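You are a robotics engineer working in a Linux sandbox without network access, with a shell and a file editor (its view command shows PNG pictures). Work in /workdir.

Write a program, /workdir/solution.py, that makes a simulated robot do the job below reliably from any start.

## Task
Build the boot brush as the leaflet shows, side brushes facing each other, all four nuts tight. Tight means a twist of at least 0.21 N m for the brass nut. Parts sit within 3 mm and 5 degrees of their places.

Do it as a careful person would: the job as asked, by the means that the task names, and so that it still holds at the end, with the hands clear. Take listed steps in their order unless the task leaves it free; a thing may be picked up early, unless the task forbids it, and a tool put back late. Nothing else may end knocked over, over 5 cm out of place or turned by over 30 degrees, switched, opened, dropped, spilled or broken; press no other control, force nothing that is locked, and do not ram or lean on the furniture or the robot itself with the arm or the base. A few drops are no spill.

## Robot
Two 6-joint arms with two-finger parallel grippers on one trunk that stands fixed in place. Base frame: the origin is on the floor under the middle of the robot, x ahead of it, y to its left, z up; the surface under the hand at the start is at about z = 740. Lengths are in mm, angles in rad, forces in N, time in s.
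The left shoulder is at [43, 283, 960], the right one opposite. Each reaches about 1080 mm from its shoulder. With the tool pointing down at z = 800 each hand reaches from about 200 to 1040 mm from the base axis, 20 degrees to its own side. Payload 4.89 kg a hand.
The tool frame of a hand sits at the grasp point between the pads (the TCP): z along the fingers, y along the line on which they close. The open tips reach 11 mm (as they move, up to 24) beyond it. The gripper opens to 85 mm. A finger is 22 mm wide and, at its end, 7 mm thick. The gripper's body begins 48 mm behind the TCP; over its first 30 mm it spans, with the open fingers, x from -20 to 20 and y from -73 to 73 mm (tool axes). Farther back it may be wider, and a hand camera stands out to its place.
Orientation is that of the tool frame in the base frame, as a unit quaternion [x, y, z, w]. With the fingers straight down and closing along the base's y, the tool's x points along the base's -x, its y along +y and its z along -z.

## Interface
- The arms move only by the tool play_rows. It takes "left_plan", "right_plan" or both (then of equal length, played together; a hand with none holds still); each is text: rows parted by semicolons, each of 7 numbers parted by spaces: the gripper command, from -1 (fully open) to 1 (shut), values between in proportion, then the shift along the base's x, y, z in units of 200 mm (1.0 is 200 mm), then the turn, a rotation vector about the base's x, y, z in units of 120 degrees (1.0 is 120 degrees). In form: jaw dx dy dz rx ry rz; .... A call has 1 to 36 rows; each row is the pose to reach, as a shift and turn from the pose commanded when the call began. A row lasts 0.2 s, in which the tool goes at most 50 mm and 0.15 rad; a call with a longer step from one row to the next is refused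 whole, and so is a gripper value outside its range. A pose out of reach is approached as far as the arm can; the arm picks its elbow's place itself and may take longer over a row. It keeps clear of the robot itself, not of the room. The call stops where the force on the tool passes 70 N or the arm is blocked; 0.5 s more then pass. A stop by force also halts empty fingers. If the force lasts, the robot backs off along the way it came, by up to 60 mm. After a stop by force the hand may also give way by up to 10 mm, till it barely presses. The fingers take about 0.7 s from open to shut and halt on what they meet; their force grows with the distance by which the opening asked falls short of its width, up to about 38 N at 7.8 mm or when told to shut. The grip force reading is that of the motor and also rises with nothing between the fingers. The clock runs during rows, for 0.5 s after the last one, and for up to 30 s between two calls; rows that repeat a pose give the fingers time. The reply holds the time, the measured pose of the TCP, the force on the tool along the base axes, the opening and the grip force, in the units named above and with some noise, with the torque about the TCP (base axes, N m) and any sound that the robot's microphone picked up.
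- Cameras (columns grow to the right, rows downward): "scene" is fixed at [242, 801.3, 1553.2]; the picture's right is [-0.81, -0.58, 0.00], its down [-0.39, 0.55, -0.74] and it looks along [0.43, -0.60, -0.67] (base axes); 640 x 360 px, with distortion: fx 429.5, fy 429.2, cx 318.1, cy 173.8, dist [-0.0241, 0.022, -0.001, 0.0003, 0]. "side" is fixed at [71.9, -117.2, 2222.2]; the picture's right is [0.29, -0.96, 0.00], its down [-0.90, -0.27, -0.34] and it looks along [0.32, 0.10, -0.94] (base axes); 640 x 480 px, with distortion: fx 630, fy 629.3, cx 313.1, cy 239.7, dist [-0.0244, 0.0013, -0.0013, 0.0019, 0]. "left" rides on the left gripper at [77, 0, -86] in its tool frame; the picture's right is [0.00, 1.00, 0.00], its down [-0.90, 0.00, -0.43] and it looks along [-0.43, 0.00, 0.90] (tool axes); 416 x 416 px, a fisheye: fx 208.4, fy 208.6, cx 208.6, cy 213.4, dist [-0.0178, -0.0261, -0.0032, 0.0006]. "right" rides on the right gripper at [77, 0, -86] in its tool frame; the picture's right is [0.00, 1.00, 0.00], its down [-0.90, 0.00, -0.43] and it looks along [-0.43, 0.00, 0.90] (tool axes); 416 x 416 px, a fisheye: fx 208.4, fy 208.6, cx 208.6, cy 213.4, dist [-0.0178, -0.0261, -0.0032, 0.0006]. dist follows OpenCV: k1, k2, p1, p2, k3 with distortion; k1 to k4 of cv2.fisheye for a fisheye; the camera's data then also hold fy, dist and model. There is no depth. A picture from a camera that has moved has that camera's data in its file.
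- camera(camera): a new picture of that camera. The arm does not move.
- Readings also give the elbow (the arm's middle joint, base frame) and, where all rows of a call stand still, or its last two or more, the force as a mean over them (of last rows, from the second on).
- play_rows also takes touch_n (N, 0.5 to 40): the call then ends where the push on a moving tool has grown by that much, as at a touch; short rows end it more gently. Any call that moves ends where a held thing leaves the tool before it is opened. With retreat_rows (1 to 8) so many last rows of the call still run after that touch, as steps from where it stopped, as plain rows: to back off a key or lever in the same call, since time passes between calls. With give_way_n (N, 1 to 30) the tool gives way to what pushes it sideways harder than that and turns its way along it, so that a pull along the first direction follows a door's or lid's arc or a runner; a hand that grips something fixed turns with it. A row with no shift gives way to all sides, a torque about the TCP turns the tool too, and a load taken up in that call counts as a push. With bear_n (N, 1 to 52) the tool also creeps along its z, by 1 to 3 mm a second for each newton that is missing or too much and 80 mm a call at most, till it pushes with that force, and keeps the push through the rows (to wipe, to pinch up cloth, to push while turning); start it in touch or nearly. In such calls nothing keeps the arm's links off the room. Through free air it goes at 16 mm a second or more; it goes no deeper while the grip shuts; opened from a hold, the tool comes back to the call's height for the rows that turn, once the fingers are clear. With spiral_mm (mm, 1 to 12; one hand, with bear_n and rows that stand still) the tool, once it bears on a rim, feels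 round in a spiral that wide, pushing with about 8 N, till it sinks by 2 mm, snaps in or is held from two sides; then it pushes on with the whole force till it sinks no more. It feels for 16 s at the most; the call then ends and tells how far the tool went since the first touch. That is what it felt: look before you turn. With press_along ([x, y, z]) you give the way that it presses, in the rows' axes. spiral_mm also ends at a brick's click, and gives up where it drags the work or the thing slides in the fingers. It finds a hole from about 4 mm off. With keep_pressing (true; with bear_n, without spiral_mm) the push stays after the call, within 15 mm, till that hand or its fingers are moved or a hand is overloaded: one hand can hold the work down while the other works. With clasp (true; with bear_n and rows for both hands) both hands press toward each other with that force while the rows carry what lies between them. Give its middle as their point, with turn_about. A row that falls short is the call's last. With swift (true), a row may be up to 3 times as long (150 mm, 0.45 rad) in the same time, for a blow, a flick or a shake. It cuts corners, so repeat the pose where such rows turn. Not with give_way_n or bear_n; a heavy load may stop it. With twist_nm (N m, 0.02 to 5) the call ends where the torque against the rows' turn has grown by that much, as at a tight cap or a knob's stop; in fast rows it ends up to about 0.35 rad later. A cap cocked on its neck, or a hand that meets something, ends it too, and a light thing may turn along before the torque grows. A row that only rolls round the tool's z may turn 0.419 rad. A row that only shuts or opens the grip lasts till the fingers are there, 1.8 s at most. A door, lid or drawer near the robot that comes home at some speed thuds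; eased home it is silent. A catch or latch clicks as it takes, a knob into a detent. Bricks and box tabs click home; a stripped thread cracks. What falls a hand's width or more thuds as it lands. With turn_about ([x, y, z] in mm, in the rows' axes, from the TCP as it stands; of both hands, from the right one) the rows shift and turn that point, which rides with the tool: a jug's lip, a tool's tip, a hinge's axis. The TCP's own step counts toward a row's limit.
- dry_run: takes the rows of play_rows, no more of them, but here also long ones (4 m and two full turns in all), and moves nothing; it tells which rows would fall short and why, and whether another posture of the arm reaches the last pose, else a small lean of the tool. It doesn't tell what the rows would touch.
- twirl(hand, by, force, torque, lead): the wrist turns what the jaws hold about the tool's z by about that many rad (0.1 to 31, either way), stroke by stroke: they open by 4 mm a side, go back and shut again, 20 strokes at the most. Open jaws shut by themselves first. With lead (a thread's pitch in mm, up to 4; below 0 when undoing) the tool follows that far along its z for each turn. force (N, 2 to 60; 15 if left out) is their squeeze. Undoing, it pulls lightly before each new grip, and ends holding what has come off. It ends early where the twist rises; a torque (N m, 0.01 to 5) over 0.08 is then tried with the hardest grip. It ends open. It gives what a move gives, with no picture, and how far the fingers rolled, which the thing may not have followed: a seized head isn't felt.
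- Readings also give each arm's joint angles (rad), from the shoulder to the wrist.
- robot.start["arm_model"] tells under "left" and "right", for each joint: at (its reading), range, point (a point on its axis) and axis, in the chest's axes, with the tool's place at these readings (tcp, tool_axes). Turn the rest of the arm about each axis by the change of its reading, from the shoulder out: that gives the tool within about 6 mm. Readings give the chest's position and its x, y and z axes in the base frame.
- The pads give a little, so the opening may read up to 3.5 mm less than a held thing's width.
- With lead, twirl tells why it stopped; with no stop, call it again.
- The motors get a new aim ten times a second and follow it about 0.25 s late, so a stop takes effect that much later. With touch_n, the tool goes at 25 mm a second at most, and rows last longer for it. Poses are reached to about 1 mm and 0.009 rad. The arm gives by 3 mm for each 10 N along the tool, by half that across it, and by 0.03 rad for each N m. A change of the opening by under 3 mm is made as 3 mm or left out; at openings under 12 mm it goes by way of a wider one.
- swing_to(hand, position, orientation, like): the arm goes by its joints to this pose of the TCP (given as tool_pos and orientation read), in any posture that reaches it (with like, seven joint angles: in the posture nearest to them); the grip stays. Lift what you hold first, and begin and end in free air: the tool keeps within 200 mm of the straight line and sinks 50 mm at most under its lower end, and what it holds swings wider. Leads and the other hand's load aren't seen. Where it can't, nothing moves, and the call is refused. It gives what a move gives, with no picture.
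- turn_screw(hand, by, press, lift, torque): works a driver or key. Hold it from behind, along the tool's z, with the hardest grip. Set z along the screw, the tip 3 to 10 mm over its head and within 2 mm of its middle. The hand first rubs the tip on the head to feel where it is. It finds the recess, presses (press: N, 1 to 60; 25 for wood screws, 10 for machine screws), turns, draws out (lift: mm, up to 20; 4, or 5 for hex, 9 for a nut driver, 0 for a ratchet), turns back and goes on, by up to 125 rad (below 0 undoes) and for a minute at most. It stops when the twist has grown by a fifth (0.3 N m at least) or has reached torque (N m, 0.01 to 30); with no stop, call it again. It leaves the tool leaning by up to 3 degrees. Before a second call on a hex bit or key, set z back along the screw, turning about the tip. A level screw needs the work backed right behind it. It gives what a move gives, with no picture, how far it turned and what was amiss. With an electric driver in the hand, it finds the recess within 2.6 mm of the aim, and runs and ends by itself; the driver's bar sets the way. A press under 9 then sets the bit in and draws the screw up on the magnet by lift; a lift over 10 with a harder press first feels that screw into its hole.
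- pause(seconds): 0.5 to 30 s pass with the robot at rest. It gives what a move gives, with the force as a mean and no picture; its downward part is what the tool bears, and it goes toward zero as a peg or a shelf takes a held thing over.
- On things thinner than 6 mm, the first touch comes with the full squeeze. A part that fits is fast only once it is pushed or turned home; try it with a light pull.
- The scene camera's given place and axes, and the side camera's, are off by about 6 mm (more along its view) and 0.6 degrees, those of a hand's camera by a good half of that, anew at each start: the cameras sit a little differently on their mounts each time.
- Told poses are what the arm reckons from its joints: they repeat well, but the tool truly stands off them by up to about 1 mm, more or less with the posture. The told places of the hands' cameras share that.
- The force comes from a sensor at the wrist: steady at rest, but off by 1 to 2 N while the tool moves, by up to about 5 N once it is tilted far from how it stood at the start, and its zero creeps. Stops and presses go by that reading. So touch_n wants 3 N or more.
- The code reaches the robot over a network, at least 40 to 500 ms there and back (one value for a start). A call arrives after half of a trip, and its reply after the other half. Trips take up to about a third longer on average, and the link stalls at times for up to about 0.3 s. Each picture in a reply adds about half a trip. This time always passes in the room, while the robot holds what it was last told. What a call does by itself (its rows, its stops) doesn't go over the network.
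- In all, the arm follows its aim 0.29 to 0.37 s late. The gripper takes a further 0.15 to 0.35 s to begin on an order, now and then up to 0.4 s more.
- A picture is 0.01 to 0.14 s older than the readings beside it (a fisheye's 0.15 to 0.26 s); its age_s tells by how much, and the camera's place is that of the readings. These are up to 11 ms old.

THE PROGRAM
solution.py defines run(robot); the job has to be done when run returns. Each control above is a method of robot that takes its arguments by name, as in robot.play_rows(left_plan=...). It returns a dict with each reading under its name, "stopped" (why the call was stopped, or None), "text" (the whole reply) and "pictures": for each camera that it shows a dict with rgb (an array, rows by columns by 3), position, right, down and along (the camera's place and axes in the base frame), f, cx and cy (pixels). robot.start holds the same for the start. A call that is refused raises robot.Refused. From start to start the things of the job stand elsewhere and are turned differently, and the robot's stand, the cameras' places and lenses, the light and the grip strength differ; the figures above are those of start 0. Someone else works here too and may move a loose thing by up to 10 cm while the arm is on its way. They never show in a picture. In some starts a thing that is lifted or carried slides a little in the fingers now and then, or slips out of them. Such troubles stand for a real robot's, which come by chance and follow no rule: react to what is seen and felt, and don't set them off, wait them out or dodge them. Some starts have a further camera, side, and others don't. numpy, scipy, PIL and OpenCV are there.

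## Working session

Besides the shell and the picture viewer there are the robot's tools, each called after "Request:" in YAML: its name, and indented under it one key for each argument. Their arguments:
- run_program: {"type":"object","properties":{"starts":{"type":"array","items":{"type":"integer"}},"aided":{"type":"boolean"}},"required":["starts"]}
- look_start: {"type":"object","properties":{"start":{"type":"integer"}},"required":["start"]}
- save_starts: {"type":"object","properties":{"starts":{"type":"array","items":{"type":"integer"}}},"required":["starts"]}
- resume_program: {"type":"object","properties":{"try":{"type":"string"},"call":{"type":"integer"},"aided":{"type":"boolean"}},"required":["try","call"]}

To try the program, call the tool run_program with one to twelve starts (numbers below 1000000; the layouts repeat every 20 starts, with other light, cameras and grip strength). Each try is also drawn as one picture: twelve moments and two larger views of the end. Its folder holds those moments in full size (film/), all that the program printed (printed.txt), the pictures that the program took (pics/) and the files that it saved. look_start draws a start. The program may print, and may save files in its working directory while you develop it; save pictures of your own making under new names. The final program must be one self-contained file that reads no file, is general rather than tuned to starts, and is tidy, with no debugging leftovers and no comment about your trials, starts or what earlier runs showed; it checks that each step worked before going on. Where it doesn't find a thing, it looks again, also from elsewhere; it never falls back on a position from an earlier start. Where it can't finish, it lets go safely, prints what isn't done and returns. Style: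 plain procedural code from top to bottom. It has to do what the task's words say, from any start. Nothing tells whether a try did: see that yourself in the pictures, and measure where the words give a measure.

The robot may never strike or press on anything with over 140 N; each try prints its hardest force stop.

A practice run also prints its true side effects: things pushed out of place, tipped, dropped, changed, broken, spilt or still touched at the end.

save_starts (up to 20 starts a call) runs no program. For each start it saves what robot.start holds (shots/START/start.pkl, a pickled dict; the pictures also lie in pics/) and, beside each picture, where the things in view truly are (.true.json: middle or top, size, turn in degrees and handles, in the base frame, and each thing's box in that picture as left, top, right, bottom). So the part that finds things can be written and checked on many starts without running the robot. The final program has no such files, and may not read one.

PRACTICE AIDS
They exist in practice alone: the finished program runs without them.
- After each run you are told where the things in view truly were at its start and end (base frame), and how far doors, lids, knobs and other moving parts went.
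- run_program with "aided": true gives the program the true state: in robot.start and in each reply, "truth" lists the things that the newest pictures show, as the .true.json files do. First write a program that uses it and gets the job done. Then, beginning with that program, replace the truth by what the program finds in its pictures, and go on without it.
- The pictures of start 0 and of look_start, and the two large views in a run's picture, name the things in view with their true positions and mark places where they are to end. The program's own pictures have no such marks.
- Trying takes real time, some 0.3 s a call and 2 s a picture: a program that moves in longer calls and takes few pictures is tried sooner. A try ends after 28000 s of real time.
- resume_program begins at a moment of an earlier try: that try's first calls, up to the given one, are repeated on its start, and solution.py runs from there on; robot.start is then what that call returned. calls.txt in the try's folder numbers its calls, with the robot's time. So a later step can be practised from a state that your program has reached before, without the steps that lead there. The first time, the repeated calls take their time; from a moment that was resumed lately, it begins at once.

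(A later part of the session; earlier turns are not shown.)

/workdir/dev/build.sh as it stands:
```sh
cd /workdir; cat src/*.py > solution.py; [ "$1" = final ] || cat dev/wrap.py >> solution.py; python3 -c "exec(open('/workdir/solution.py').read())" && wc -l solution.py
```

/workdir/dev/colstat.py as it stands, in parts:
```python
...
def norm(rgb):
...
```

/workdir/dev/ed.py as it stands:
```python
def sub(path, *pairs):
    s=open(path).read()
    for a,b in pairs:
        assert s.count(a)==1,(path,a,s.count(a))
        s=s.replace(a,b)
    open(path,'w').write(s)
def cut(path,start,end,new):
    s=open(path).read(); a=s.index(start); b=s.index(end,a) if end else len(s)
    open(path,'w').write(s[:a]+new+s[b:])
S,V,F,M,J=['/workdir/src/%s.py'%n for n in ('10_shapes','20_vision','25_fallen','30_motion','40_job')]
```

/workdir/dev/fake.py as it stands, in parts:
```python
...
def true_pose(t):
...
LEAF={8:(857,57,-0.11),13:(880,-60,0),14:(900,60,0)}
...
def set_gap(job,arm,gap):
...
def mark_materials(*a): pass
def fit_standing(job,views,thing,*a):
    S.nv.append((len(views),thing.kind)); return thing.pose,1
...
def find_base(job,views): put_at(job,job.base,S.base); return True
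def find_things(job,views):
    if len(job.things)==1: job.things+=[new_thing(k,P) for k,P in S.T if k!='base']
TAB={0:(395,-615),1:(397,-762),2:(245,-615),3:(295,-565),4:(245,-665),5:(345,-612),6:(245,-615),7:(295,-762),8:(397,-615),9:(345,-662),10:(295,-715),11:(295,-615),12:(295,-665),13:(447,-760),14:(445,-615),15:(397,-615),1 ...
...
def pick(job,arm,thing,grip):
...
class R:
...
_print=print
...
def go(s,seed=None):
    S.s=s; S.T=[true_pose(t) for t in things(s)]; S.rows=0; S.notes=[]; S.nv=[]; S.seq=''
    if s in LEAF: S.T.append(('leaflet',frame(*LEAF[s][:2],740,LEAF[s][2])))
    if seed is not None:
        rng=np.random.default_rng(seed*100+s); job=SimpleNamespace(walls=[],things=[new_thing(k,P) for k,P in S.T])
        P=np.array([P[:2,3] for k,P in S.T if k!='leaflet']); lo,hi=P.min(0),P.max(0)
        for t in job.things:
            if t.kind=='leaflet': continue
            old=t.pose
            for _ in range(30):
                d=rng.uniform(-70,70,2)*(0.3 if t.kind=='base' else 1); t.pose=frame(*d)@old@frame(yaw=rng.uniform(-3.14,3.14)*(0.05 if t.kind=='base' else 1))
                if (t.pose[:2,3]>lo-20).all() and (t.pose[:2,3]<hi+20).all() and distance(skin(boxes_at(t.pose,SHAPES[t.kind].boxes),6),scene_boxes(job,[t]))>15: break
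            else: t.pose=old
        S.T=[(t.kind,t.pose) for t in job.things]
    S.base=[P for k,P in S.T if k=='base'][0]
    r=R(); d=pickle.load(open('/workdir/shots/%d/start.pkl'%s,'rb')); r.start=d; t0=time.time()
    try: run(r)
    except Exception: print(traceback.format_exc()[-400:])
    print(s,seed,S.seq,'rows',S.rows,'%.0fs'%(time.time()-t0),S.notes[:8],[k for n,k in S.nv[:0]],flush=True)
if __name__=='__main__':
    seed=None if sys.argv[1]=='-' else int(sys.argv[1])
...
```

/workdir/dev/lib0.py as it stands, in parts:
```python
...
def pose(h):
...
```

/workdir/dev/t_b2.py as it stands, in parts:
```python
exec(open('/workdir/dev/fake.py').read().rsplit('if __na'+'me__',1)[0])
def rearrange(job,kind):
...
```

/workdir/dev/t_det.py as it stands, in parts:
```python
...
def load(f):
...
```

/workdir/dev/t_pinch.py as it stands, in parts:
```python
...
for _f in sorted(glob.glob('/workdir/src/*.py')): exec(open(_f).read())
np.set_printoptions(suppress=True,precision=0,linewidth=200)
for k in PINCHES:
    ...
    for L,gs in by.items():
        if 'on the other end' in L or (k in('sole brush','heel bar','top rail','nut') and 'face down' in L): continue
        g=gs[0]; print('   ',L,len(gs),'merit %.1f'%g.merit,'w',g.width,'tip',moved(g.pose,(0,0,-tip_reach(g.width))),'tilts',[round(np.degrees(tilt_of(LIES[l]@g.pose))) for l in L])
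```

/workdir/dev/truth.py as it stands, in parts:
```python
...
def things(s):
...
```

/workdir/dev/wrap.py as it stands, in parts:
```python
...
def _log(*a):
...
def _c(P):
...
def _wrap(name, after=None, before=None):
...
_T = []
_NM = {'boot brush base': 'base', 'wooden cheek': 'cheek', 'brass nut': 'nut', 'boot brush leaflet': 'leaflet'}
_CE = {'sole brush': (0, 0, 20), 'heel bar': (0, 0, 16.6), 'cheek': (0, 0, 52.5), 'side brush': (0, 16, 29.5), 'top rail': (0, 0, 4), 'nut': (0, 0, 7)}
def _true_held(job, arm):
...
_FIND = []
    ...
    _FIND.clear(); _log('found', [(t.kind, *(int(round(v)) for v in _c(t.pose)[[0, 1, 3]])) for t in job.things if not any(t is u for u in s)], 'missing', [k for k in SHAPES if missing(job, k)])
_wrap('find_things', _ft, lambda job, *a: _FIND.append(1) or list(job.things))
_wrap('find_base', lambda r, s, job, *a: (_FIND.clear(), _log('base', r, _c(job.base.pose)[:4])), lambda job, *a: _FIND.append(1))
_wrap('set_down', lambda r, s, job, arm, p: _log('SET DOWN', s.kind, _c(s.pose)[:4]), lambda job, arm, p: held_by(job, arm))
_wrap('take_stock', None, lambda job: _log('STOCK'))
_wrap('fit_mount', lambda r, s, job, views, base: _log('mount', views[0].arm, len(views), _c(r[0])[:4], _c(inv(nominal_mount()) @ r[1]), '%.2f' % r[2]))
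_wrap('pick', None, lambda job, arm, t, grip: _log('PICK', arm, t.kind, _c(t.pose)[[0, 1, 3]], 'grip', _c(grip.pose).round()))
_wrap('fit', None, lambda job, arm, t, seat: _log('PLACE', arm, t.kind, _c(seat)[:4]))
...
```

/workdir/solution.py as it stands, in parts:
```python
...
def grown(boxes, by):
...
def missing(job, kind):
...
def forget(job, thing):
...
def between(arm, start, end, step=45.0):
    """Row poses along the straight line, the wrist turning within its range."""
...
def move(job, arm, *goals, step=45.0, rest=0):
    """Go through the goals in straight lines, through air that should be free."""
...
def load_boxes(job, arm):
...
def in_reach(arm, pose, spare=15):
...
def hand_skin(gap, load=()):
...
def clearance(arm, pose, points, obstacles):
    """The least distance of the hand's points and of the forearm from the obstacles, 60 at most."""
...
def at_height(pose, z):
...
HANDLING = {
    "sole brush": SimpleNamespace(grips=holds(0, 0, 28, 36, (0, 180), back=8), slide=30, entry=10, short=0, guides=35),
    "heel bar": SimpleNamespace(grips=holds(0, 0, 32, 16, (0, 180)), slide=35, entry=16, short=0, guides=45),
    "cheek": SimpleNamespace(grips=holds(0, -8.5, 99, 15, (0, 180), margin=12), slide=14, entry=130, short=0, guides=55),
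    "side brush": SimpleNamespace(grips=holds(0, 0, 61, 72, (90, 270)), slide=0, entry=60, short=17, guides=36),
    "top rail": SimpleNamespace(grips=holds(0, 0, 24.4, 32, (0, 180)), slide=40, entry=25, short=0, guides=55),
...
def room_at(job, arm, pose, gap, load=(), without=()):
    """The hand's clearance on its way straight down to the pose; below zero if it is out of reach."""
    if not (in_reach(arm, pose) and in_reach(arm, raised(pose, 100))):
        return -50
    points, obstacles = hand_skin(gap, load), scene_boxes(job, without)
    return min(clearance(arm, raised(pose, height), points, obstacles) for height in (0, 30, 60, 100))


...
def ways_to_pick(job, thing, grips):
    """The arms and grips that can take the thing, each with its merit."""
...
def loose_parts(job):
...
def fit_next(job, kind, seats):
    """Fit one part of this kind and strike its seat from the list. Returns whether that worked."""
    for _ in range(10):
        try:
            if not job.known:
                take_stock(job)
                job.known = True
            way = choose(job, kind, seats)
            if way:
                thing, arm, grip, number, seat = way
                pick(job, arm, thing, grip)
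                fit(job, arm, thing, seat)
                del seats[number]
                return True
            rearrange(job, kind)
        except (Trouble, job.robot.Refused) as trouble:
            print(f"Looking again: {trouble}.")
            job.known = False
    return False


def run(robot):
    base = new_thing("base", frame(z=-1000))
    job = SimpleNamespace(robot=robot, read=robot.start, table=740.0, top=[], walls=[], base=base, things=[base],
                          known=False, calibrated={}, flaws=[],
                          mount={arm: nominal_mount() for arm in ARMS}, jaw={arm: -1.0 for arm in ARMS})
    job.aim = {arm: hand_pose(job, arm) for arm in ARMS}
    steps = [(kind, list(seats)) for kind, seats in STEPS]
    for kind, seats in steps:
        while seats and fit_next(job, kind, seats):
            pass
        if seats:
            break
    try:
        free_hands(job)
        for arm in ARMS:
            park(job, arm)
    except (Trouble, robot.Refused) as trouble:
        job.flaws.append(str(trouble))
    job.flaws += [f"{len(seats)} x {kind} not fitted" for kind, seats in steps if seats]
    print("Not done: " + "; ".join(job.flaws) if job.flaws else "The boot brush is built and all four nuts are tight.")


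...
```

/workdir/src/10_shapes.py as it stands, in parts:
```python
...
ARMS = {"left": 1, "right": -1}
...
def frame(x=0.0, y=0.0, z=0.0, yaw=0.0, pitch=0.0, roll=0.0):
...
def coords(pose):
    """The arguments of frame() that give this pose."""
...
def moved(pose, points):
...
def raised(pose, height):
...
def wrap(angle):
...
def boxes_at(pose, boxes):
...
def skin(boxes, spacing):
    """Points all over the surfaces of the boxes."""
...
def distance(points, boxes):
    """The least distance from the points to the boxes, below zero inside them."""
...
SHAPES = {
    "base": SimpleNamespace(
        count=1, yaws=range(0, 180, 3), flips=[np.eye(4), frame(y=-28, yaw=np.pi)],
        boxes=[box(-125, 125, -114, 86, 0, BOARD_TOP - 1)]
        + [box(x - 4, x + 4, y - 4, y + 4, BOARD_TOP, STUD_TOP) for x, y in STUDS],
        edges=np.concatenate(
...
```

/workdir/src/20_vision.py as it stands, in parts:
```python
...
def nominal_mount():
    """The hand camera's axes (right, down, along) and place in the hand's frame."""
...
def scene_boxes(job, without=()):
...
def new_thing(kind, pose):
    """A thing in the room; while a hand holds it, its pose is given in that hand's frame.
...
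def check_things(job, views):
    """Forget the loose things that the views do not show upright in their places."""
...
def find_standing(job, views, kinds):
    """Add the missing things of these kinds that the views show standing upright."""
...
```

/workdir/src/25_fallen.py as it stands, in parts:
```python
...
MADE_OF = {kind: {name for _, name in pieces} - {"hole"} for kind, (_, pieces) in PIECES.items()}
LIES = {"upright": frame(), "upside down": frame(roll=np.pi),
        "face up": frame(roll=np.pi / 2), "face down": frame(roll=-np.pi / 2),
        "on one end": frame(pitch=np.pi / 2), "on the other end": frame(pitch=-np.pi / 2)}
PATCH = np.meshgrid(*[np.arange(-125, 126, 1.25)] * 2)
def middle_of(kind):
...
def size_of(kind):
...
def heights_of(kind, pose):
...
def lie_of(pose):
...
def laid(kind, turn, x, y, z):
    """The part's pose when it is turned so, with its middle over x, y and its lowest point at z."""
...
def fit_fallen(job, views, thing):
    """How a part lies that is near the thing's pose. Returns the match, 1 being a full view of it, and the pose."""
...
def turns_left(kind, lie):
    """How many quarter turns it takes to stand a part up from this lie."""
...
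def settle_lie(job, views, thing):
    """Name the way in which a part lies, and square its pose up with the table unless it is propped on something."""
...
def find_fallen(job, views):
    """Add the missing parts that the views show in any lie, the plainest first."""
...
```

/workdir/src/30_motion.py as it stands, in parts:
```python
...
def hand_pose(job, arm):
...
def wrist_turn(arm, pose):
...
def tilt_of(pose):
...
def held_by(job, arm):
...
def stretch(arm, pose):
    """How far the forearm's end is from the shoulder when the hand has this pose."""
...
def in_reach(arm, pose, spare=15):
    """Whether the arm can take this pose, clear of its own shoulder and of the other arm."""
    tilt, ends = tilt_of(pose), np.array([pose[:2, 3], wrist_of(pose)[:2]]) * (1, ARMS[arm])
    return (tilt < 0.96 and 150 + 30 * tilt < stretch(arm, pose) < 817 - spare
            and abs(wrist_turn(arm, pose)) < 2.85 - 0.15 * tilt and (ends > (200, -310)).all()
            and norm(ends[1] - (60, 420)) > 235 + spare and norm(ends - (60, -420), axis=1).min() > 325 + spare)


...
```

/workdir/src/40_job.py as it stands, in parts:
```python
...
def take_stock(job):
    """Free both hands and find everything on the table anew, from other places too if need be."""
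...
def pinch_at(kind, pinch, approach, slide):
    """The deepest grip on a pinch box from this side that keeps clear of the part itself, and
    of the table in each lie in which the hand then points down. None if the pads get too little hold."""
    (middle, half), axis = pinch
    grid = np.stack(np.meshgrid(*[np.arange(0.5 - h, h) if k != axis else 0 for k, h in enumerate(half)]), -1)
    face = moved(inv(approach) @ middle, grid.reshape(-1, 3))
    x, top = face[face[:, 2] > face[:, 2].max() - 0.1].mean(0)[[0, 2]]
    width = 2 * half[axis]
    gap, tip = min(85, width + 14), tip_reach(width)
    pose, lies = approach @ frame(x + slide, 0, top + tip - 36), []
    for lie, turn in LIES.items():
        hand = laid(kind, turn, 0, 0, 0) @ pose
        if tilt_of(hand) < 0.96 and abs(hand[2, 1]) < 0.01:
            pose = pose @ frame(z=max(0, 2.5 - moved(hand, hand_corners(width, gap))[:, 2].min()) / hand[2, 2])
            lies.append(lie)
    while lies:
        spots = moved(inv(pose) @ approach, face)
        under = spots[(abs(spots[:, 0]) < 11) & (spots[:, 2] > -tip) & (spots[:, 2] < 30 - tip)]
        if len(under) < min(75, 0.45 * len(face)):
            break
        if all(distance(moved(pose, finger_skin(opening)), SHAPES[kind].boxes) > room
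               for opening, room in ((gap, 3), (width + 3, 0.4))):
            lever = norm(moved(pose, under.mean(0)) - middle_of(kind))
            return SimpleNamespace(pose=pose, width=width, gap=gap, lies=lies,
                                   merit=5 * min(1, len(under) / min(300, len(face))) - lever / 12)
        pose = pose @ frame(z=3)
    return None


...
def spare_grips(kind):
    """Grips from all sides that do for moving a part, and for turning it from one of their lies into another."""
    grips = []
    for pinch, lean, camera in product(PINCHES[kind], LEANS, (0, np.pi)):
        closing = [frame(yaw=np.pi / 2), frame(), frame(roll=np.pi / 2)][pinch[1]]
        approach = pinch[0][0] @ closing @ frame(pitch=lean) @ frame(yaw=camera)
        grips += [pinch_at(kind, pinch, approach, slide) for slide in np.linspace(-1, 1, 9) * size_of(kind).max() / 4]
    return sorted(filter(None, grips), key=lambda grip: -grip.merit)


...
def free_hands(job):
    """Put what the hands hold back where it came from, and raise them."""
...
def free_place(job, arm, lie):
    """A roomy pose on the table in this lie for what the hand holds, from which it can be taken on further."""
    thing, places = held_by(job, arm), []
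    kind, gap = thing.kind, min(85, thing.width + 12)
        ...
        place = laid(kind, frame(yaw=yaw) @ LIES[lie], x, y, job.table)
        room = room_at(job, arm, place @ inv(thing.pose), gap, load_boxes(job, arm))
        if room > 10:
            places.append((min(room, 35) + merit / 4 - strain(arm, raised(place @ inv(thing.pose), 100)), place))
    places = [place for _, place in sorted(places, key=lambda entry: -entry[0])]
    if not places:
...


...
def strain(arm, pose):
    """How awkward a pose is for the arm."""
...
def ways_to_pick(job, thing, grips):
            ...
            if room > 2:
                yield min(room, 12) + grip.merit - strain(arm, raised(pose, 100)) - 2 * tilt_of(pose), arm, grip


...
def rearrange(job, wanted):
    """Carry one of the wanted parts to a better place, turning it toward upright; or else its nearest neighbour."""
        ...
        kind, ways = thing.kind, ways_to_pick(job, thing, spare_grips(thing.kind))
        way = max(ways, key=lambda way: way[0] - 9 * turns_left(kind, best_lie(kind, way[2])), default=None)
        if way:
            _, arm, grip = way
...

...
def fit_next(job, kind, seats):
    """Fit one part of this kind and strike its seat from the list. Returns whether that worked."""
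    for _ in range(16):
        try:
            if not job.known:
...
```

```bash
cd /workdir; python3 - <<'EOF'
exec(open('dev/ed.py').read())
sub(J,("        if len(under) < min(75, 0.45 * len(face)):","        if len(under) < min(75, 0.4 * len(face), 3 * size_of(kind).min()):"),
('''            lever = norm(moved(pose, under.mean(0)) - middle_of(kind))
            return SimpleNamespace(pose=pose, width=width, gap=gap, lies=lies,
                                   merit=5 * min(1, len(under) / min(300, len(face))) - lever / 12)
''','''            merit = (5 * min(1, len(under) / min(300, len(face))) - abs(under[:, 0].mean()) / 4
                     - norm(moved(pose, under.mean(0)) - middle_of(kind)) / 12
                     - 4 * max(tilt_of(LIES[lie] @ pose) for lie in lies))
            return SimpleNamespace(pose=pose, width=width, gap=gap, lies=lies, merit=merit)
'''),
("for slide in np.linspace(-1, 1, 9) * size_of(kind).max() / 4]","for slide in slides]"),
("    grips = []\n    for pinch, lean","    grips, slides = [], np.linspace(-1, 1, 11) * max(11, size_of(kind).max() / 4)\n    for pinch, lean"),
(" - strain(arm, raised(pose, 100)) - 2 * tilt_of(pose), arm, grip"," - strain(arm, raised(pose, 100)), arm, grip"))
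sub('dev/fake.py',("def find_things(job,views):\n","def check_things(job,views): pass\ndef find_fallen(job,views): pass\ndef fit_fallen(job,views,thing):\n    S.nv.append((len(views),'insp')); return 1,thing.pose\n_sl=settle_lie\ndef settle_lie(job,views,thing):\n    k=thing.kind; P=thing.pose; _sl(job,views,thing)\n    if k=='nut' and lie_of(P)=='upside down': thing.lie='upside down'; thing.pose=laid(k,LIES[thing.lie],*thing.pose[:2,3],740)\ndef find_standing(job,views,kinds):\n"))
sub('dev/wrap.py',("_wrap('find_things', _ft, lambda job, *a: _FIND.append(1) or list(job.things))",
"""_wrap('find_standing', _ft, lambda job, *a: _FIND.append(1) or list(job.things))
_wrap('check_things', lambda r, s, job, *a: (_FIND.clear(), [_log('lost', t.kind, t.lie, _c(t.pose)[:2]) for t in s if not any(t is u for u in job.things)]), lambda job, *a: _FIND.append(1) or list(job.things))
def _near_true(kind, c):
    L = [u for u in (_T[0] if _T else []) if _NM.get(u['name'], u['name']) == kind]
    if not L: return ''
    u = min(L, key=lambda u: norm(c - u['centre'])); return 'true %s tilt %s' % ((np.array(u['centre']) - c).round(), u['tilt'])
def _ff(r, s, job, views, thing):
    c = moved(r[1], middle_of(thing.kind))
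    for v in views: v.__dict__.setdefault('fits', []).append((thing.kind, r[1], 'fallen'))
    _log('  fallen', thing.kind, 'v', [v.id for v in views], 'm %.2f' % r[0], c.round(), lie_of(r[1]), 'lean %.0f' % np.degrees(np.arccos(min(1, LIES[lie_of(r[1])][2, :3] @ r[1][2, :3]))), 'z %.0f' % (heights_of(thing.kind, r[1]).min() - job.table), _near_true(thing.kind, c))
_wrap('fit_fallen', _ff)
_wrap('settle_lie', lambda r, s, job, views, t: _log('LIE', t.kind, t.lie))"""),
("_log('SET DOWN', s.kind, _c(s.pose)[:4])","_log('SET DOWN', s.kind, lie_of(s.pose), s.pose[:2, 3].round())"),
("_log('PICK', arm, t.kind, _c(t.pose)[[0, 1, 3]], 'grip', _c(grip.pose).round())","_log('PICK', arm, t.kind, t.lie, t.pose[:2, 3].round(), 'grip', grip.pose[:3, 3].round(), 'w', grip.width, 'tilt %.0f' % np.degrees(tilt_of(t.pose @ grip.pose)), 'merit %.1f' % grip.merit)"),
("np.set_printoptions(suppress","import warnings; warnings.simplefilter('ignore')\nnp.set_printoptions(suppress"))
EOF
cat > dev/fake2.py <<'EOF'
import sys,warnings; warnings.simplefilter('ignore')
ARG=sys.argv; exec(open('/workdir/dev/fake.py').read().split("if __name__=='__main__':")[0])
CASES=[('sole brush','face up'),('sole brush','upside down'),('heel bar','face down'),('cheek','face up'),('side brush','face up'),('side brush','face down'),('side brush','on one end'),('nut','upside down'),('nut','on one end')]
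if len(ARG)>3: CASES=[tuple(c.split(':')) for c in ARG[3].replace('_',' ').split(',')]
def _run(robot):
    base=new_thing("base",frame(z=-1000))
    job=SimpleNamespace(robot=robot,read=robot.start,table=740.0,top=[],walls=[],base=base,things=[base],known=False,calibrated={},flaws=[],mount={arm:nominal_mount() for arm in ARMS},jaw={arm:-1.0 for arm in ARMS})
    job.aim={arm:hand_pose(job,arm) for arm in ARMS}; take_stock(job); rng=np.random.default_rng(S.s+int(ARG[1])*100); out=[]
    P0=[t.pose for t in job.things]
    for kind,lie in CASES:
        for t,P in zip(job.things,P0): t.pose=P; t.lie='upright'
        ts=[t for t in job.things if t.kind==kind]; t=ts[rng.integers(len(ts))]; old=t.pose
        for _ in range(200):
            t.pose=laid(kind,frame(yaw=rng.uniform(0,6.3))@LIES[lie],*(old[:2,3]+rng.normal(0,40,2)),740)
            if distance(skin(boxes_at(t.pose,SHAPES[kind].boxes),6),scene_boxes(job,[t]))>0: break
        t.lie=lie; S.seq=''; S.log=[]; t0=time.time(); c=t.pose[:2,3].round()
        try:
            for n in range(8):
                if t.lie=='upright': break
                rearrange(job,[t])
            else: S.log.append('LOOP')
        except Trouble as e:
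            S.log.append(str(e)+str(c))
            try: free_hands(job)
            except Trouble: 
                for u in job.things: u.holder=None
        extra=len(S.log)-turns_left(kind,lie)
        if extra or t.lie!='upright': out.append('%s/%s: %s'%(kind,lie,S.log))
        S.tm.append(time.time()-t0)
    _print(S.s,out,'max %.0fs'%max(S.tm),[n for n in S.notes if not n.startswith('SET') and 'room' not in n][:3],min(n for n,k in S.nv if k=='insp'),flush=True)
_sd2=set_down
def set_down(job,arm,p):
    t=held_by(job,arm); _sd2(job,arm,p); S.log.append(t.kind[:4]+'>'+lie_of(p).replace('on one ','').replace('on the other ',''))
for s in eval(ARG[2]):
    S.s=s; S.T=[true_pose(t) for t in things(s)]; S.rows=0; S.notes=[]; S.nv=[]; S.seq=''; S.tm=[]
    if s in LEAF: S.T.append(('leaflet',frame(*LEAF[s][:2],740,LEAF[s][2])))
    S.base=[P for k,P in S.T if k=='base'][0]
    r=R(); r.start=pickle.load(open('/workdir/shots/%d/start.pkl'%s,'rb')); _run(r)
EOF
python3 dev/t_pinch.py | grep -A12 "^top rail"; export OMP_NUM_THREADS=1; (timeout 500 python3 dev/fake2.py 0 "range(0,6)" > dev/o1.txt 2>&1 &  timeout 500 python3 dev/fake2.py 0 "range(6,12)" > dev/o2.txt 2>&1; wait); cat dev/o1.txt dev/o2.txt
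```

```text
top rail 604 0.6s
    ('face up',) 54 merit 4.9 w 8.0 tip [ -0. -13.   4.] tilts [0]
    ('upright',) 42 merit 1.7 w 32.0 tip [0. 0. 2.] tilts [0]
    ('upside down',) 42 merit 1.7 w 32.0 tip [-0.  0.  6.] tilts [0]
    ('on one end',) 80 merit 0.9 w 8.0 tip [-34.  -0.   4.] tilts [0]
    ('face up', 'on one end') 44 merit -2.0 w 8.0 tip [-29.   5.   4.] tilts [45, 45]
    ('upside down', 'on one end') 19 merit -7.4 w 32.0 tip [-23.   0.  -2.] tilts [45, 45]
    ('upright', 'on one end') 19 merit -7.4 w 32.0 tip [-23.   0.  10.] tilts [45, 45]
nut 784 1.4s
    ('upright',) 328 merit 4.8 w 30.0 tip [0. 0. 2.] tilts [0]
    ('on one end',) 58 merit 4.8 w 30.0 tip [12.  0.  9.] tilts [0]
    ('face up',) 58 merit 4.8 w 30.0 tip [ -0. -12.   9.] tilts [0]
    ('upside down',) 176 merit 3.5 w 30.0 tip [-0.  0. 12.] tilts [0]
Traceback (most recent call last):
  File "/workdir/dev/fake2.py", line 38, in <module>
    r=R(); r.start=pickle.load(open('/workdir/shots/%d/start.pkl'%s,'rb')); _run(r)
                                                                            ~~~~^^^
  File "/workdir/dev/fake2.py", line 20, in _run
    rearrange(job,[t])
    ~~~~~~~~~^^^^^^^^^
  File "<string>", line 445, in rearrange
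  File "<string>", line 62, in inspect
  File "<string>", line 38, in settle_lie
  File "<string>", line 178, in settle_lie
TypeError: fit_standing() got an unexpected keyword argument 'spread'
Traceback (most recent call last):
  File "/workdir/dev/fake2.py", line 38, in <module>
    r=R(); r.start=pickle.load(open('/workdir/shots/%d/start.pkl'%s,'rb')); _run(r)
                                                                            ~~~~^^^
  File "/workdir/dev/fake2.py", line 20, in _run
    rearrange(job,[t])
    ~~~~~~~~~^^^^^^^^^
  File "<string>", line 445, in rearrange
  File "<string>", line 62, in inspect
  File "<string>", line 38, in settle_lie
  File "<string>", line 178, in settle_lie
TypeError: fit_standing() got an unexpected keyword argument 'spread'
```

```bash
cd /workdir; sed -i 's/def fit_standing(job,views,thing,\*a):/def fit_standing(job,views,thing,*a,**k):/' dev/fake.py; export OMP_NUM_THREADS=1; (timeout 560 python3 dev/fake2.py 0 "range(0,6)" > dev/o1.txt 2>&1 &  timeout 560 python3 dev/fake2.py 0 "range(6,12)" > dev/o2.txt 2>&1; wait); cat dev/o1.txt dev/o2.txt
```

```text
0 ["side brush/face up: ['side>face up', 'side>face up', 'side>face up', 'side>face up', 'side>face up', 'side>face up', 'side>face up', 'side>face up', 'LOOP']", "side brush/face down: ['side>face down', 'side>upright']", "side brush/on one end: ['side>end', 'side>end', 'side>end', 'side>end', 'side>end', 'side>end', 'side>end', 'side>end', 'LOOP']", "nut/upside down: ['nut>upside down', 'nut>end', 'nut>upright']"] max 48s [] 4
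1 ["side brush/face up: ['side>face up', 'side>face up', 'side>face up', 'side>face up', 'side>face up', 'side>face up', 'side>face up', 'side>face up', 'LOOP']", "nut/upside down: ['nut>upside down', 'nut>upside down', 'nut>upside down', 'nut>upside down', 'nut>upside down', 'nut>upside down', 'nut>upside down', 'nut>upside down', 'LOOP']", "nut/on one end: ['nut>end', 'nut>upright']"] max 38s [] 4
2 ["heel bar/face down: ['heel>end', 'heel>end', 'heel>upright']", "side brush/face up: ['side>face up', 'side>face up', 'side>face up', 'side>face up', 'side>face up', 'side>face up', 'side>face up', 'side>face up', 'LOOP']", "side brush/on one end: ['side>end', 'side>upright']"] max 32s [] 3
3 ["side brush/face up: ['side>face up', 'side>face up', 'side>face up', 'side>face up', 'side>face up', 'side>face up', 'side>face up', 'side>face up', 'LOOP']", "nut/upside down: ['nut>upside down', 'nut>upside down', 'nut>upside down', 'nut>upside down', 'nut>upside down', 'nut>upside down', 'nut>upside down', 'nut>upside down', 'LOOP']"] max 46s [] 4
6 ["nut/upside down: ['nut>upside down', 'nut>upside down', 'nut>upside down', 'nut>face down', 'nut>end', 'nut>upright']", "nut/on one end: ['nut>end', 'nut>end', 'nut>end', 'nut>end', 'nut>end', 'nut>end', 'nut>end', 'nut>end', 'LOOP']"] max 23s [] 3
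7 ["heel bar/face down: ['heel>face down', 'heel>end', 'heel>upright']", "cheek/face up: ['chee>face up', 'no clear way for the left hand[333.  80.]']", "side brush/face up: ['side>face up', 'side>upright']", "side brush/on one end: ['side>end', 'side>upside down']", "nut/upside down: ['nut>end', 'nut>end', 'nut>upright']", "nut/on one end: ['nut>end', 'nut>upright']"] max 9s [] 5
8 ["heel bar/face down: ['heel>face down', 'heel>end', 'heel>upright']", "cheek/face up: ['chee>face up', 'chee>upright']", "side brush/face down: ['side>face down', 'side>upright']"] max 9s [] 5
9 ["sole brush/face up: ['sole>end', 'no clear way for the left hand[633. 544.]']", "sole brush/upside down: ['sole>upside down', 'sole>end', 'sole>upright']", "heel bar/face down: ['heel>face down', 'heel>end', 'heel>upright']", "side brush/face up: ['side>face up', 'side>upside down']", "nut/upside down: ['nut>upside down', 'nut>end', 'nut>upright']", "nut/on one end: ['nut>end', 'nut>upright']"] max 11s [] 4
10 ["sole brush/upside down: ['sole>upside down', 'sole>end', 'sole>upright']", "cheek/face up: ['chee>face up', 'chee>upright']", "side brush/face up: ['side>face up', 'side>face up', 'side>face up', 'side>face up', 'side>face up', 'side>face up', 'side>face up', 'side>face up', 'LOOP']", "nut/on one end: ['nut>end', 'nut>upright']"] max 21s [] 3
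11 ["nut/upside down: ['nut>upside down', 'nut>end', 'nut>end', 'nut>end', 'nut>end', 'nut>end', 'nut>end', 'nut>end', 'LOOP']", "nut/on one end: ['nut>end', 'nut>upright']"] max 26s [] 4
```

```bash
cd /workdir; sed -i 's/way\[0\] - 9 \* turns_left/way[0] - 20 * turns_left/' src/40_job.py; python3 - <<'EOF'
exec(open('dev/ed.py').read())
sub('dev/fake2.py',("for s in eval(ARG[2]):","""_tr=travel
def travel(job,arm,goal,rest=0):
    try: _tr(job,arm,goal,rest)
    except Trouble:
        def c(P): q=coords(P); return '%s %s st%.0f wt%.1f'%(q[:3].round(),np.degrees(q[3:]).round(),stretch(arm,P),wrist_turn(arm,P))
        S.log.append(c(job.aim[arm])+' -> '+c(goal)); raise
for s in eval(ARG[2]):"""),("for n in range(8):","for n in range(5):"))
EOF
export OMP_NUM_THREADS=1; (timeout 560 python3 dev/fake2.py 0 "range(0,6)" > dev/o1.txt 2>&1 &  timeout 560 python3 dev/fake2.py 0 "range(6,12)" > dev/o2.txt 2>&1; wait); cat dev/o1.txt dev/o2.txt | tr -d "'\"" | sed 's/upside down/UD/g; s/ brush//g'
```

```text
0 [side/face down: [side>face down, side>upright], nut/UD: [nut>UD, nut>end, nut>upright]] max 15s [] 5
1 [side/face up: [side>face up, side>upright], nut/on one end: [nut>end, nut>upright]] max 9s [] 5
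2 [side/on one end: [side>end, side>upright]] max 10s [] 3
3 [nut/UD: [nut>UD, nut>face down, nut>upright]] max 11s [] 4
4 [side/face up: [side>face up, side>UD], nut/on one end: [nut>end, nut>upright]] max 11s [] 4
5 [side/face down: [side>face down, side>UD]] max 6s [] 4
6 [nut/on one end: [nut>end, nut>upright]] max 14s [] 3
7 [cheek/face up: [chee>face up, [446. 193. 835.] [126.   0.   0.] st348 wt2.4 -> [380. 200. 848.] [  0. -37.   0.] st167 wt0.4, no clear way for the left hand[333.  80.]], nut/on one end: [nut>end, nut>upright]] max 8s [] 5
8 [heel bar/face down: [heel>face down, heel>end, heel>upright], side/face down: [side>face down, side>upright]] max 9s [] 5
9 [sole/face up: [sole>end, [670. 525. 910.] [159.   0.   0.] st540 wt2.4 -> [592. 573. 885.] [120.  45.  -0.] st444 wt1.3, no clear way for the left hand[633. 544.]], sole/UD: [sole>UD, sole>end, sole>upright], side/face up: [side>face up, side>UD], nut/UD: [nut>end, [ 758. -564.  835.] [114.   0.   0.] st612 wt2.4 -> [ 747. -510.  833.] [-30.  45.  -0.] st781 wt-0.2, no clear way for the right hand[744.   3.]], nut/on one end: [nut>end, nut>upright]] max 11s [] 4
10 [sole/UD: [sole>UD, sole>end, sole>upright], cheek/face up: [chee>face up, chee>upright], nut/on one end: [nut>end, nut>upright]] max 9s [] 3
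11 [nut/on one end: [nut>end, nut>upright]] max 7s [] 4
```

```bash
cd /workdir; python3 - <<'EOF'
exec(open('dev/ed.py').read())
sub(J,('''    if not (in_reach(arm, pose) and in_reach(arm, raised(pose, 100))):
        return -50
    points, obstacles = hand_skin(gap, load), scene_boxes(job, without)
    return min(clearance(arm, raised(pose, height), points, obstacles) for height in (0, 30, 60, 100))
''','''    way = [raised(pose, height) for height in (0, 30, 60, 100)]
    if not all(in_reach(arm, at) for at in way):
        return -50
    points, obstacles = hand_skin(gap, load), scene_boxes(job, without) + grown(job.walls, 20)
    return min(clearance(arm, at, points, obstacles) for at in way)


def whim(job):
    """A random addition to a merit, so that after a setback another way gets its turn."""
    return job.setbacks * job.dice.normal()
'''),
("min(room, 12) + grip.merit - strain(arm, raised(pose, 100)), arm, grip","min(room, 12) + grip.merit - strain(arm, raised(pose, 100)) + whim(job), arm, grip"),
("- strain(arm, raised(place @ inv(thing.pose), 100)), place))","- strain(arm, raised(hand, 100)) + whim(job), place))"),
("        room = room_at(job, arm, place @ inv(thing.pose), gap, load_boxes(job, arm))\n","        hand = place @ inv(thing.pose)\n        room = room_at(job, arm, hand, gap, load_boxes(job, arm))\n"),
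("    for _ in range(16):\n        try:","    job.setbacks = 0\n    for _ in range(16):\n        try:"),
("            job.known = False\n","            job.known, job.setbacks = False, min(3, job.setbacks + 0.5)\n"),
("known=False, calibrated={}, flaws=[],","known=False, calibrated={}, flaws=[], setbacks=0, dice=np.random.default_rng(0),"))
sub(M,("150 + 30 * tilt < stretch(arm, pose) < 817 - spare","145 + 30 * tilt + spare < stretch(arm, pose) < 817 - spare"))
sub('dev/fake2.py',("flaws=[],","flaws=[],setbacks=0,dice=np.random.default_rng(0),"))
EOF
cat > dev/h_rec.py <<'EOF'


# ---- practice harness: let parts fall, then see whether the program's own recovery stands them up
def recover(job):
    job.setbacks = 0; unseen = 0
    for _ in range(8):
        try:
            if not job.known:
                take_stock(job); job.known = True
            fallen = [t for t in loose_parts(job) if t.lie != "upright"]
            if not fallen:
                return not any(missing(job, k) for k in SHAPES)
            rearrange(job, fallen)
        except (Trouble, job.robot.Refused) as e:
            _log('Looking again:', e); job.known, job.setbacks = False, min(3, job.setbacks + .5)
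            unseen += 'no hand' in str(e)
            if unseen > 1: break
    return False
def _run(robot):
    base = new_thing("base", frame(z=-1000))
    job = SimpleNamespace(robot=robot, read=robot.start, table=740.0, top=[], walls=[], base=base, things=[base], known=True, calibrated={}, flaws=[], setbacks=0, dice=np.random.default_rng(0),
                          mount={arm: nominal_mount() for arm in ARMS}, jaw={arm: -1.0 for arm in ARMS})
    job.aim = {arm: hand_pose(job, arm) for arm in ARMS}
    take_stock(job)
    rng = np.random.default_rng(int(abs(job.base.pose[0, 3] * 100)))
    for kind in list(rng.permutation(KINDS[:-1])) + KINDS[-1:]:
        try:
            ways = [(w, t) for t in job.things if t.kind == kind for w in ways_to_pick(job, t, HANDLING[kind].grips)]
            if not ways: continue
            (_, arm, grip), thing = max(ways, key=lambda w: w[0][0] + 5 * rng.normal())
            pick(job, arm, thing, grip)
            pts = hand_skin(60, load_boxes(job, arm)); c = coords(job.aim[arm])
            for _ in range(30):
                P = frame(c[0], c[1], c[2] + rng.uniform(30, 70), c[3], rng.uniform(-.3, .3), rng.choice([-1, 1]) * rng.uniform(.6, .9))
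                if kind == 'cheek' and (P @ thing.pose)[2, 1] < 0 and not FACE_DOWN: continue
                if in_reach(arm, P) and all(clearance(arm, q, pts, scene_boxes(job) + job.top) > 8 for q in between(arm, at_height(job.aim[arm], P[2, 3]), P)): break
            else: P = raised(job.aim[arm], 100)
            move(job, arm, at_height(job.aim[arm], P[2, 3]), P)
            forget(job, thing); job.known = False
            set_gap(job, arm, 85); robot.pause(seconds=1.5)
            _log('DROP', kind)
        except Trouble as e:
            _log('Looking again (harness):', e); job.known = False
        ok = recover(job)
        _log('RESULT', kind, ok, [(u['name'], u['tilt']) for u in _T[0] if u['tilt']])
        if not ok: break
    free_hands(job)
KINDS = ['nut', 'heel bar', 'sole brush', 'side brush', 'cheek']; FACE_DOWN = False
EOF
sh dev/build.sh; cat dev/h_rec.py >> solution.py; python3 dev/fake.py - 3 9 2>&1 | cut -c1-300
```

```text
1685 solution.py
3 None rllllrlrlrlrll rows 2674 9s [] []
9 None lllllrrrlrrrrl rows 2490 9s [] []
```

Request:
run_program:
  starts: [22,23,24,25]
  aided: true

```text
start 22: the program ran to its end; ended at 1221 s after 554 calls; force stops 0; side effects: none; picture: runs/019_start22/film.png
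truly, at the start (base frame, mm): boot brush base middle [475.0, 80.0, 817.0], turned -90.0 degrees; sole brush middle [299.0, 30.0, 760.0], turned 66.0 degrees; sole brush middle [435.0, 323.0, 760.0], turned -75.0 degrees; sole brush middle [531.0, 278.0, 760.0], turned 101.0 degrees; heel bar middle [346.0, 301.0, 757.0], turned 84.0 degrees; wooden cheek middle [474.0, -111.0, 792.0], turned -62.0 degrees; side brush middle [351.0, -222.0, 769.0], turned -84.0 degrees; top rail middle [404.0, -315.0, 744.0], turned 106.0 degrees; wooden cheek middle [562.0, 437.0, 792.0], turned 95.0 degrees; side brush middle [673.0, -255.0, 769.0], turned -35.0 degrees; top rail middle [635.0, 562.0, 744.0], turned 77.0 degrees; brass nut middle [311.0, -67.0, 747.0], turned -22.0 degrees; brass nut middle [627.0, -138.0, 747.0], turned -95.0 degrees; brass nut middle [487.0, -230.0, 747.0], turned -22.0 degrees; brass nut middle [284.0, -133.0, 747.0], turned 19.0 degrees; boot brush leaflet middle [806.0, 52.0, 873.0], turned -87.0 degrees
truly, at the end (base frame, mm): boot brush base middle [475.0, 80.0, 817.0], turned -90.0 degrees; sole brush middle [299.0, 30.0, 760.0], turned 66.0 degrees; sole brush middle [355.0, 427.0, 760.0], turned 90.0 degrees; sole brush middle [531.0, 278.0, 760.0], turned 101.0 degrees; heel bar middle [831.0, 399.0, 757.0], turned 150.0 degrees; wooden cheek middle [404.0, -150.0, 792.0], turned -30.0 degrees; side brush middle [630.0, -124.0, 769.0], turned 120.0 degrees; top rail middle [404.0, -315.0, 744.0], turned 106.0 degrees; wooden cheek middle [562.0, 437.0, 792.0], turned 95.0 degrees; side brush middle [673.0, -255.0, 769.0], turned -35.0 degrees; top rail middle [635.0, 562.0, 744.0], turned 77.0 degrees; brass nut middle [311.0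, -67.0, 747.0], turned -22.0 degrees; brass nut middle [542.0, -227.0, 747.0], turned 73.0 degrees; brass nut middle [487.0, -230.0, 747.0], turned -22.0 degrees; brass nut middle [284.0, -133.0, 747.0], turned 19.0 degrees

start 23: the program ran to its end; ended at 308 s after 152 calls; force stops 0; side effects: none; picture: runs/019_start23/film.png
truly, at the start (base frame, mm): boot brush base middle [579.0, 67.0, 817.0], turned 78.0 degrees; sole brush middle [393.0, 234.0, 760.0], turned 82.0 degrees; sole brush middle [418.0, 402.0, 760.0], turned 51.0 degrees; sole brush middle [617.0, 323.0, 760.0], turned 55.0 degrees; heel bar middle [733.0, 448.0, 757.0], turned 13.0 degrees; wooden cheek middle [744.0, -222.0, 792.0], turned -82.0 degrees; side brush middle [539.0, -148.0, 769.0], turned -45.0 degrees; top rail middle [511.0, -390.0, 744.0], turned -126.0 degrees; wooden cheek middle [537.0, 629.0, 792.0], turned -63.0 degrees; side brush middle [652.0, -132.0, 769.0], turned -14.0 degrees; top rail middle [540.0, 458.0, 744.0], turned -41.0 degrees; brass nut middle [412.0, -23.0, 747.0], turned 89.0 degrees; brass nut middle [375.0, -126.0, 747.0], turned 5.0 degrees; brass nut middle [389.0, -195.0, 747.0], turned 48.0 degrees; brass nut middle [515.0, -233.0, 747.0], turned -129.0 degrees; boot brush leaflet middle [844.0, 129.0, 873.0], turned -86.0 degrees
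truly, at the end (base frame, mm): boot brush base middle [579.0, 67.0, 817.0], turned 78.0 degrees; sole brush middle [393.0, 234.0, 760.0], turned 82.0 degrees; sole brush middle [418.0, 402.0, 760.0], turned 51.0 degrees; sole brush middle [617.0, 323.0, 760.0], turned 55.0 degrees; heel bar middle [729.0, 490.0, 757.0], turned 22.0 degrees; wooden cheek middle [744.0, -222.0, 792.0], turned -82.0 degrees; side brush middle [539.0, -148.0, 769.0], turned -45.0 degrees; top rail middle [511.0, -390.0, 744.0], turned -126.0 degrees; wooden cheek middle [537.0, 629.0, 792.0], turned -63.0 degrees; side brush middle [652.0, -132.0, 769.0], turned -14.0 degrees; top rail middle [540.0, 458.0, 744.0], turned -41.0 degrees; brass nut middle [412.0, -23.0, 747.0], turned 89.0 degrees; brass nut middle [375.0, -126.0, 747.0], turned 5.0 degrees; brass nut middle [389.0, -195.0, 747.0], turned 48.0 degrees; brass nut middle [515.0, -233.0, 747.0], turned -129.0 degrees

start 24: the program ran to its end; ended at 719 s after 375 calls; force stops 1, the hardest at 75 N; side effects: none; picture: runs/019_start24/film.png
truly, at the start (base frame, mm): boot brush base middle [485.0, -58.0, 817.0], turned -90.0 degrees; sole brush middle [307.0, 169.0, 760.0], turned -51.0 degrees; sole brush middle [602.0, 248.0, 760.0], turned -176.0 degrees; sole brush middle [437.0, 357.0, 760.0], turned 114.0 degrees; heel bar middle [578.0, 143.0, 757.0], turned 73.0 degrees; wooden cheek middle [608.0, -395.0, 792.0], turned -73.0 degrees; side brush middle [414.0, -259.0, 769.0], turned 116.0 degrees; top rail middle [565.0, -509.0, 744.0], turned -99.0 degrees; wooden cheek middle [414.0, 175.0, 792.0], turned -4.0 degrees; side brush middle [521.0, -275.0, 769.0], turned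 100.0 degrees; top rail middle [543.0, 525.0, 744.0], turned -164.0 degrees; brass nut middle [632.0, -24.0, 747.0], turned -136.0 degrees; brass nut middle [444.0, -379.0, 747.0], turned 122.0 degrees; brass nut middle [663.0, -238.0, 747.0], turned 131.0 degrees; brass nut middle [623.0, -84.0, 747.0], turned 49.0 degrees; boot brush leaflet middle [820.0, -7.0, 873.0], turned -91.0 degrees
truly, at the end (base frame, mm): boot brush base middle [484.0, -58.0, 817.0], turned -90.0 degrees; sole brush middle [292.0, 157.0, 760.0], turned -62.0 degrees; sole brush middle [602.0, 248.0, 760.0], turned -176.0 degrees; sole brush middle [437.0, 357.0, 760.0], turned 114.0 degrees; heel bar middle [578.0, 143.0, 757.0], turned 73.0 degrees; wooden cheek middle [608.0, -395.0, 792.0], turned -73.0 degrees; side brush middle [414.0, -259.0, 769.0], turned 116.0 degrees; top rail middle [565.0, -509.0, 744.0], turned -99.0 degrees; wooden cheek middle [414.0, 175.0, 792.0], turned -4.0 degrees; side brush middle [521.0, -275.0, 769.0], turned 100.0 degrees; top rail middle [543.0, 525.0, 744.0], turned -164.0 degrees; brass nut middle [632.0, -24.0, 747.0], turned -136.0 degrees; brass nut middle [444.0, -379.0, 747.0], turned 122.0 degrees; brass nut middle [833.0, -426.0, 755.0], turned -30.0 degrees; brass nut middle [623.0, -84.0, 747.0], turned 49.0 degrees

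start 25: the program ran to its end; ended at 870 s after 375 calls; force stops 0; side effects: none; picture: runs/019_start25/film.png
truly, at the start (base frame, mm): boot brush base middle [575.0, 80.0, 817.0], turned -90.0 degrees; sole brush middle [556.0, 335.0, 760.0], turned -90.0 degrees; sole brush middle [407.0, 171.0, 760.0], turned -53.0 degrees; sole brush middle [429.0, 300.0, 760.0], turned -107.0 degrees; heel bar middle [560.0, 452.0, 757.0], turned 168.0 degrees; wooden cheek middle [564.0, -190.0, 792.0], turned -173.0 degrees; side brush middle [734.0, 169.0, 769.0], turned 15.0 degrees; top rail middle [452.0, -178.0, 744.0], turned -148.0 degrees; wooden cheek middle [626.0, 562.0, 792.0], turned 59.0 degrees; side brush middle [467.0, -331.0, 769.0], turned -39.0 degrees; top rail middle [670.0, 332.0, 744.0], turned -48.0 degrees; brass nut middle [425.0, -69.0, 747.0], turned 152.0 degrees; brass nut middle [607.0, -373.0, 747.0], turned -5.0 degrees; brass nut middle [685.0, -195.0, 747.0], turned -102.0 degrees; brass nut middle [667.0, -328.0, 747.0], turned 65.0 degrees; boot brush leaflet middle [915.0, 50.0, 873.0], turned -89.0 degrees
truly, at the end (base frame, mm): boot brush base middle [575.0, 80.0, 817.0], turned -90.0 degrees; sole brush middle [556.0, 334.0, 760.0], turned -90.0 degrees; sole brush middle [393.0, 142.0, 760.0], turned -65.0 degrees; sole brush middle [429.0, 300.0, 760.0], turned -107.0 degrees; heel bar middle [529.0, 400.0, 757.0], turned -179.0 degrees; wooden cheek middle [564.0, -190.0, 792.0], turned -173.0 degrees; side brush middle [734.0, 169.0, 769.0], turned 15.0 degrees; top rail middle [452.0, -178.0, 744.0], turned -148.0 degrees; wooden cheek middle [626.0, 562.0, 792.0], turned 59.0 degrees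; side brush middle [881.0, -300.0, 769.0], turned 30.0 degrees; top rail middle [670.0, 332.0, 744.0], turned -48.0 degrees; brass nut middle [391.0, 22.0, 747.0], turned 153.0 degrees; brass nut middle [607.0, -373.0, 747.0], turned -5.0 degrees; brass nut middle [685.0, -195.0, 747.0], turned -102.0 degrees; brass nut middle [667.0, -328.0, 747.0], turned 65.0 degrees; boot brush leaflet middle [915.0, 50.0, 873.0], turned -89.0 degrees
```

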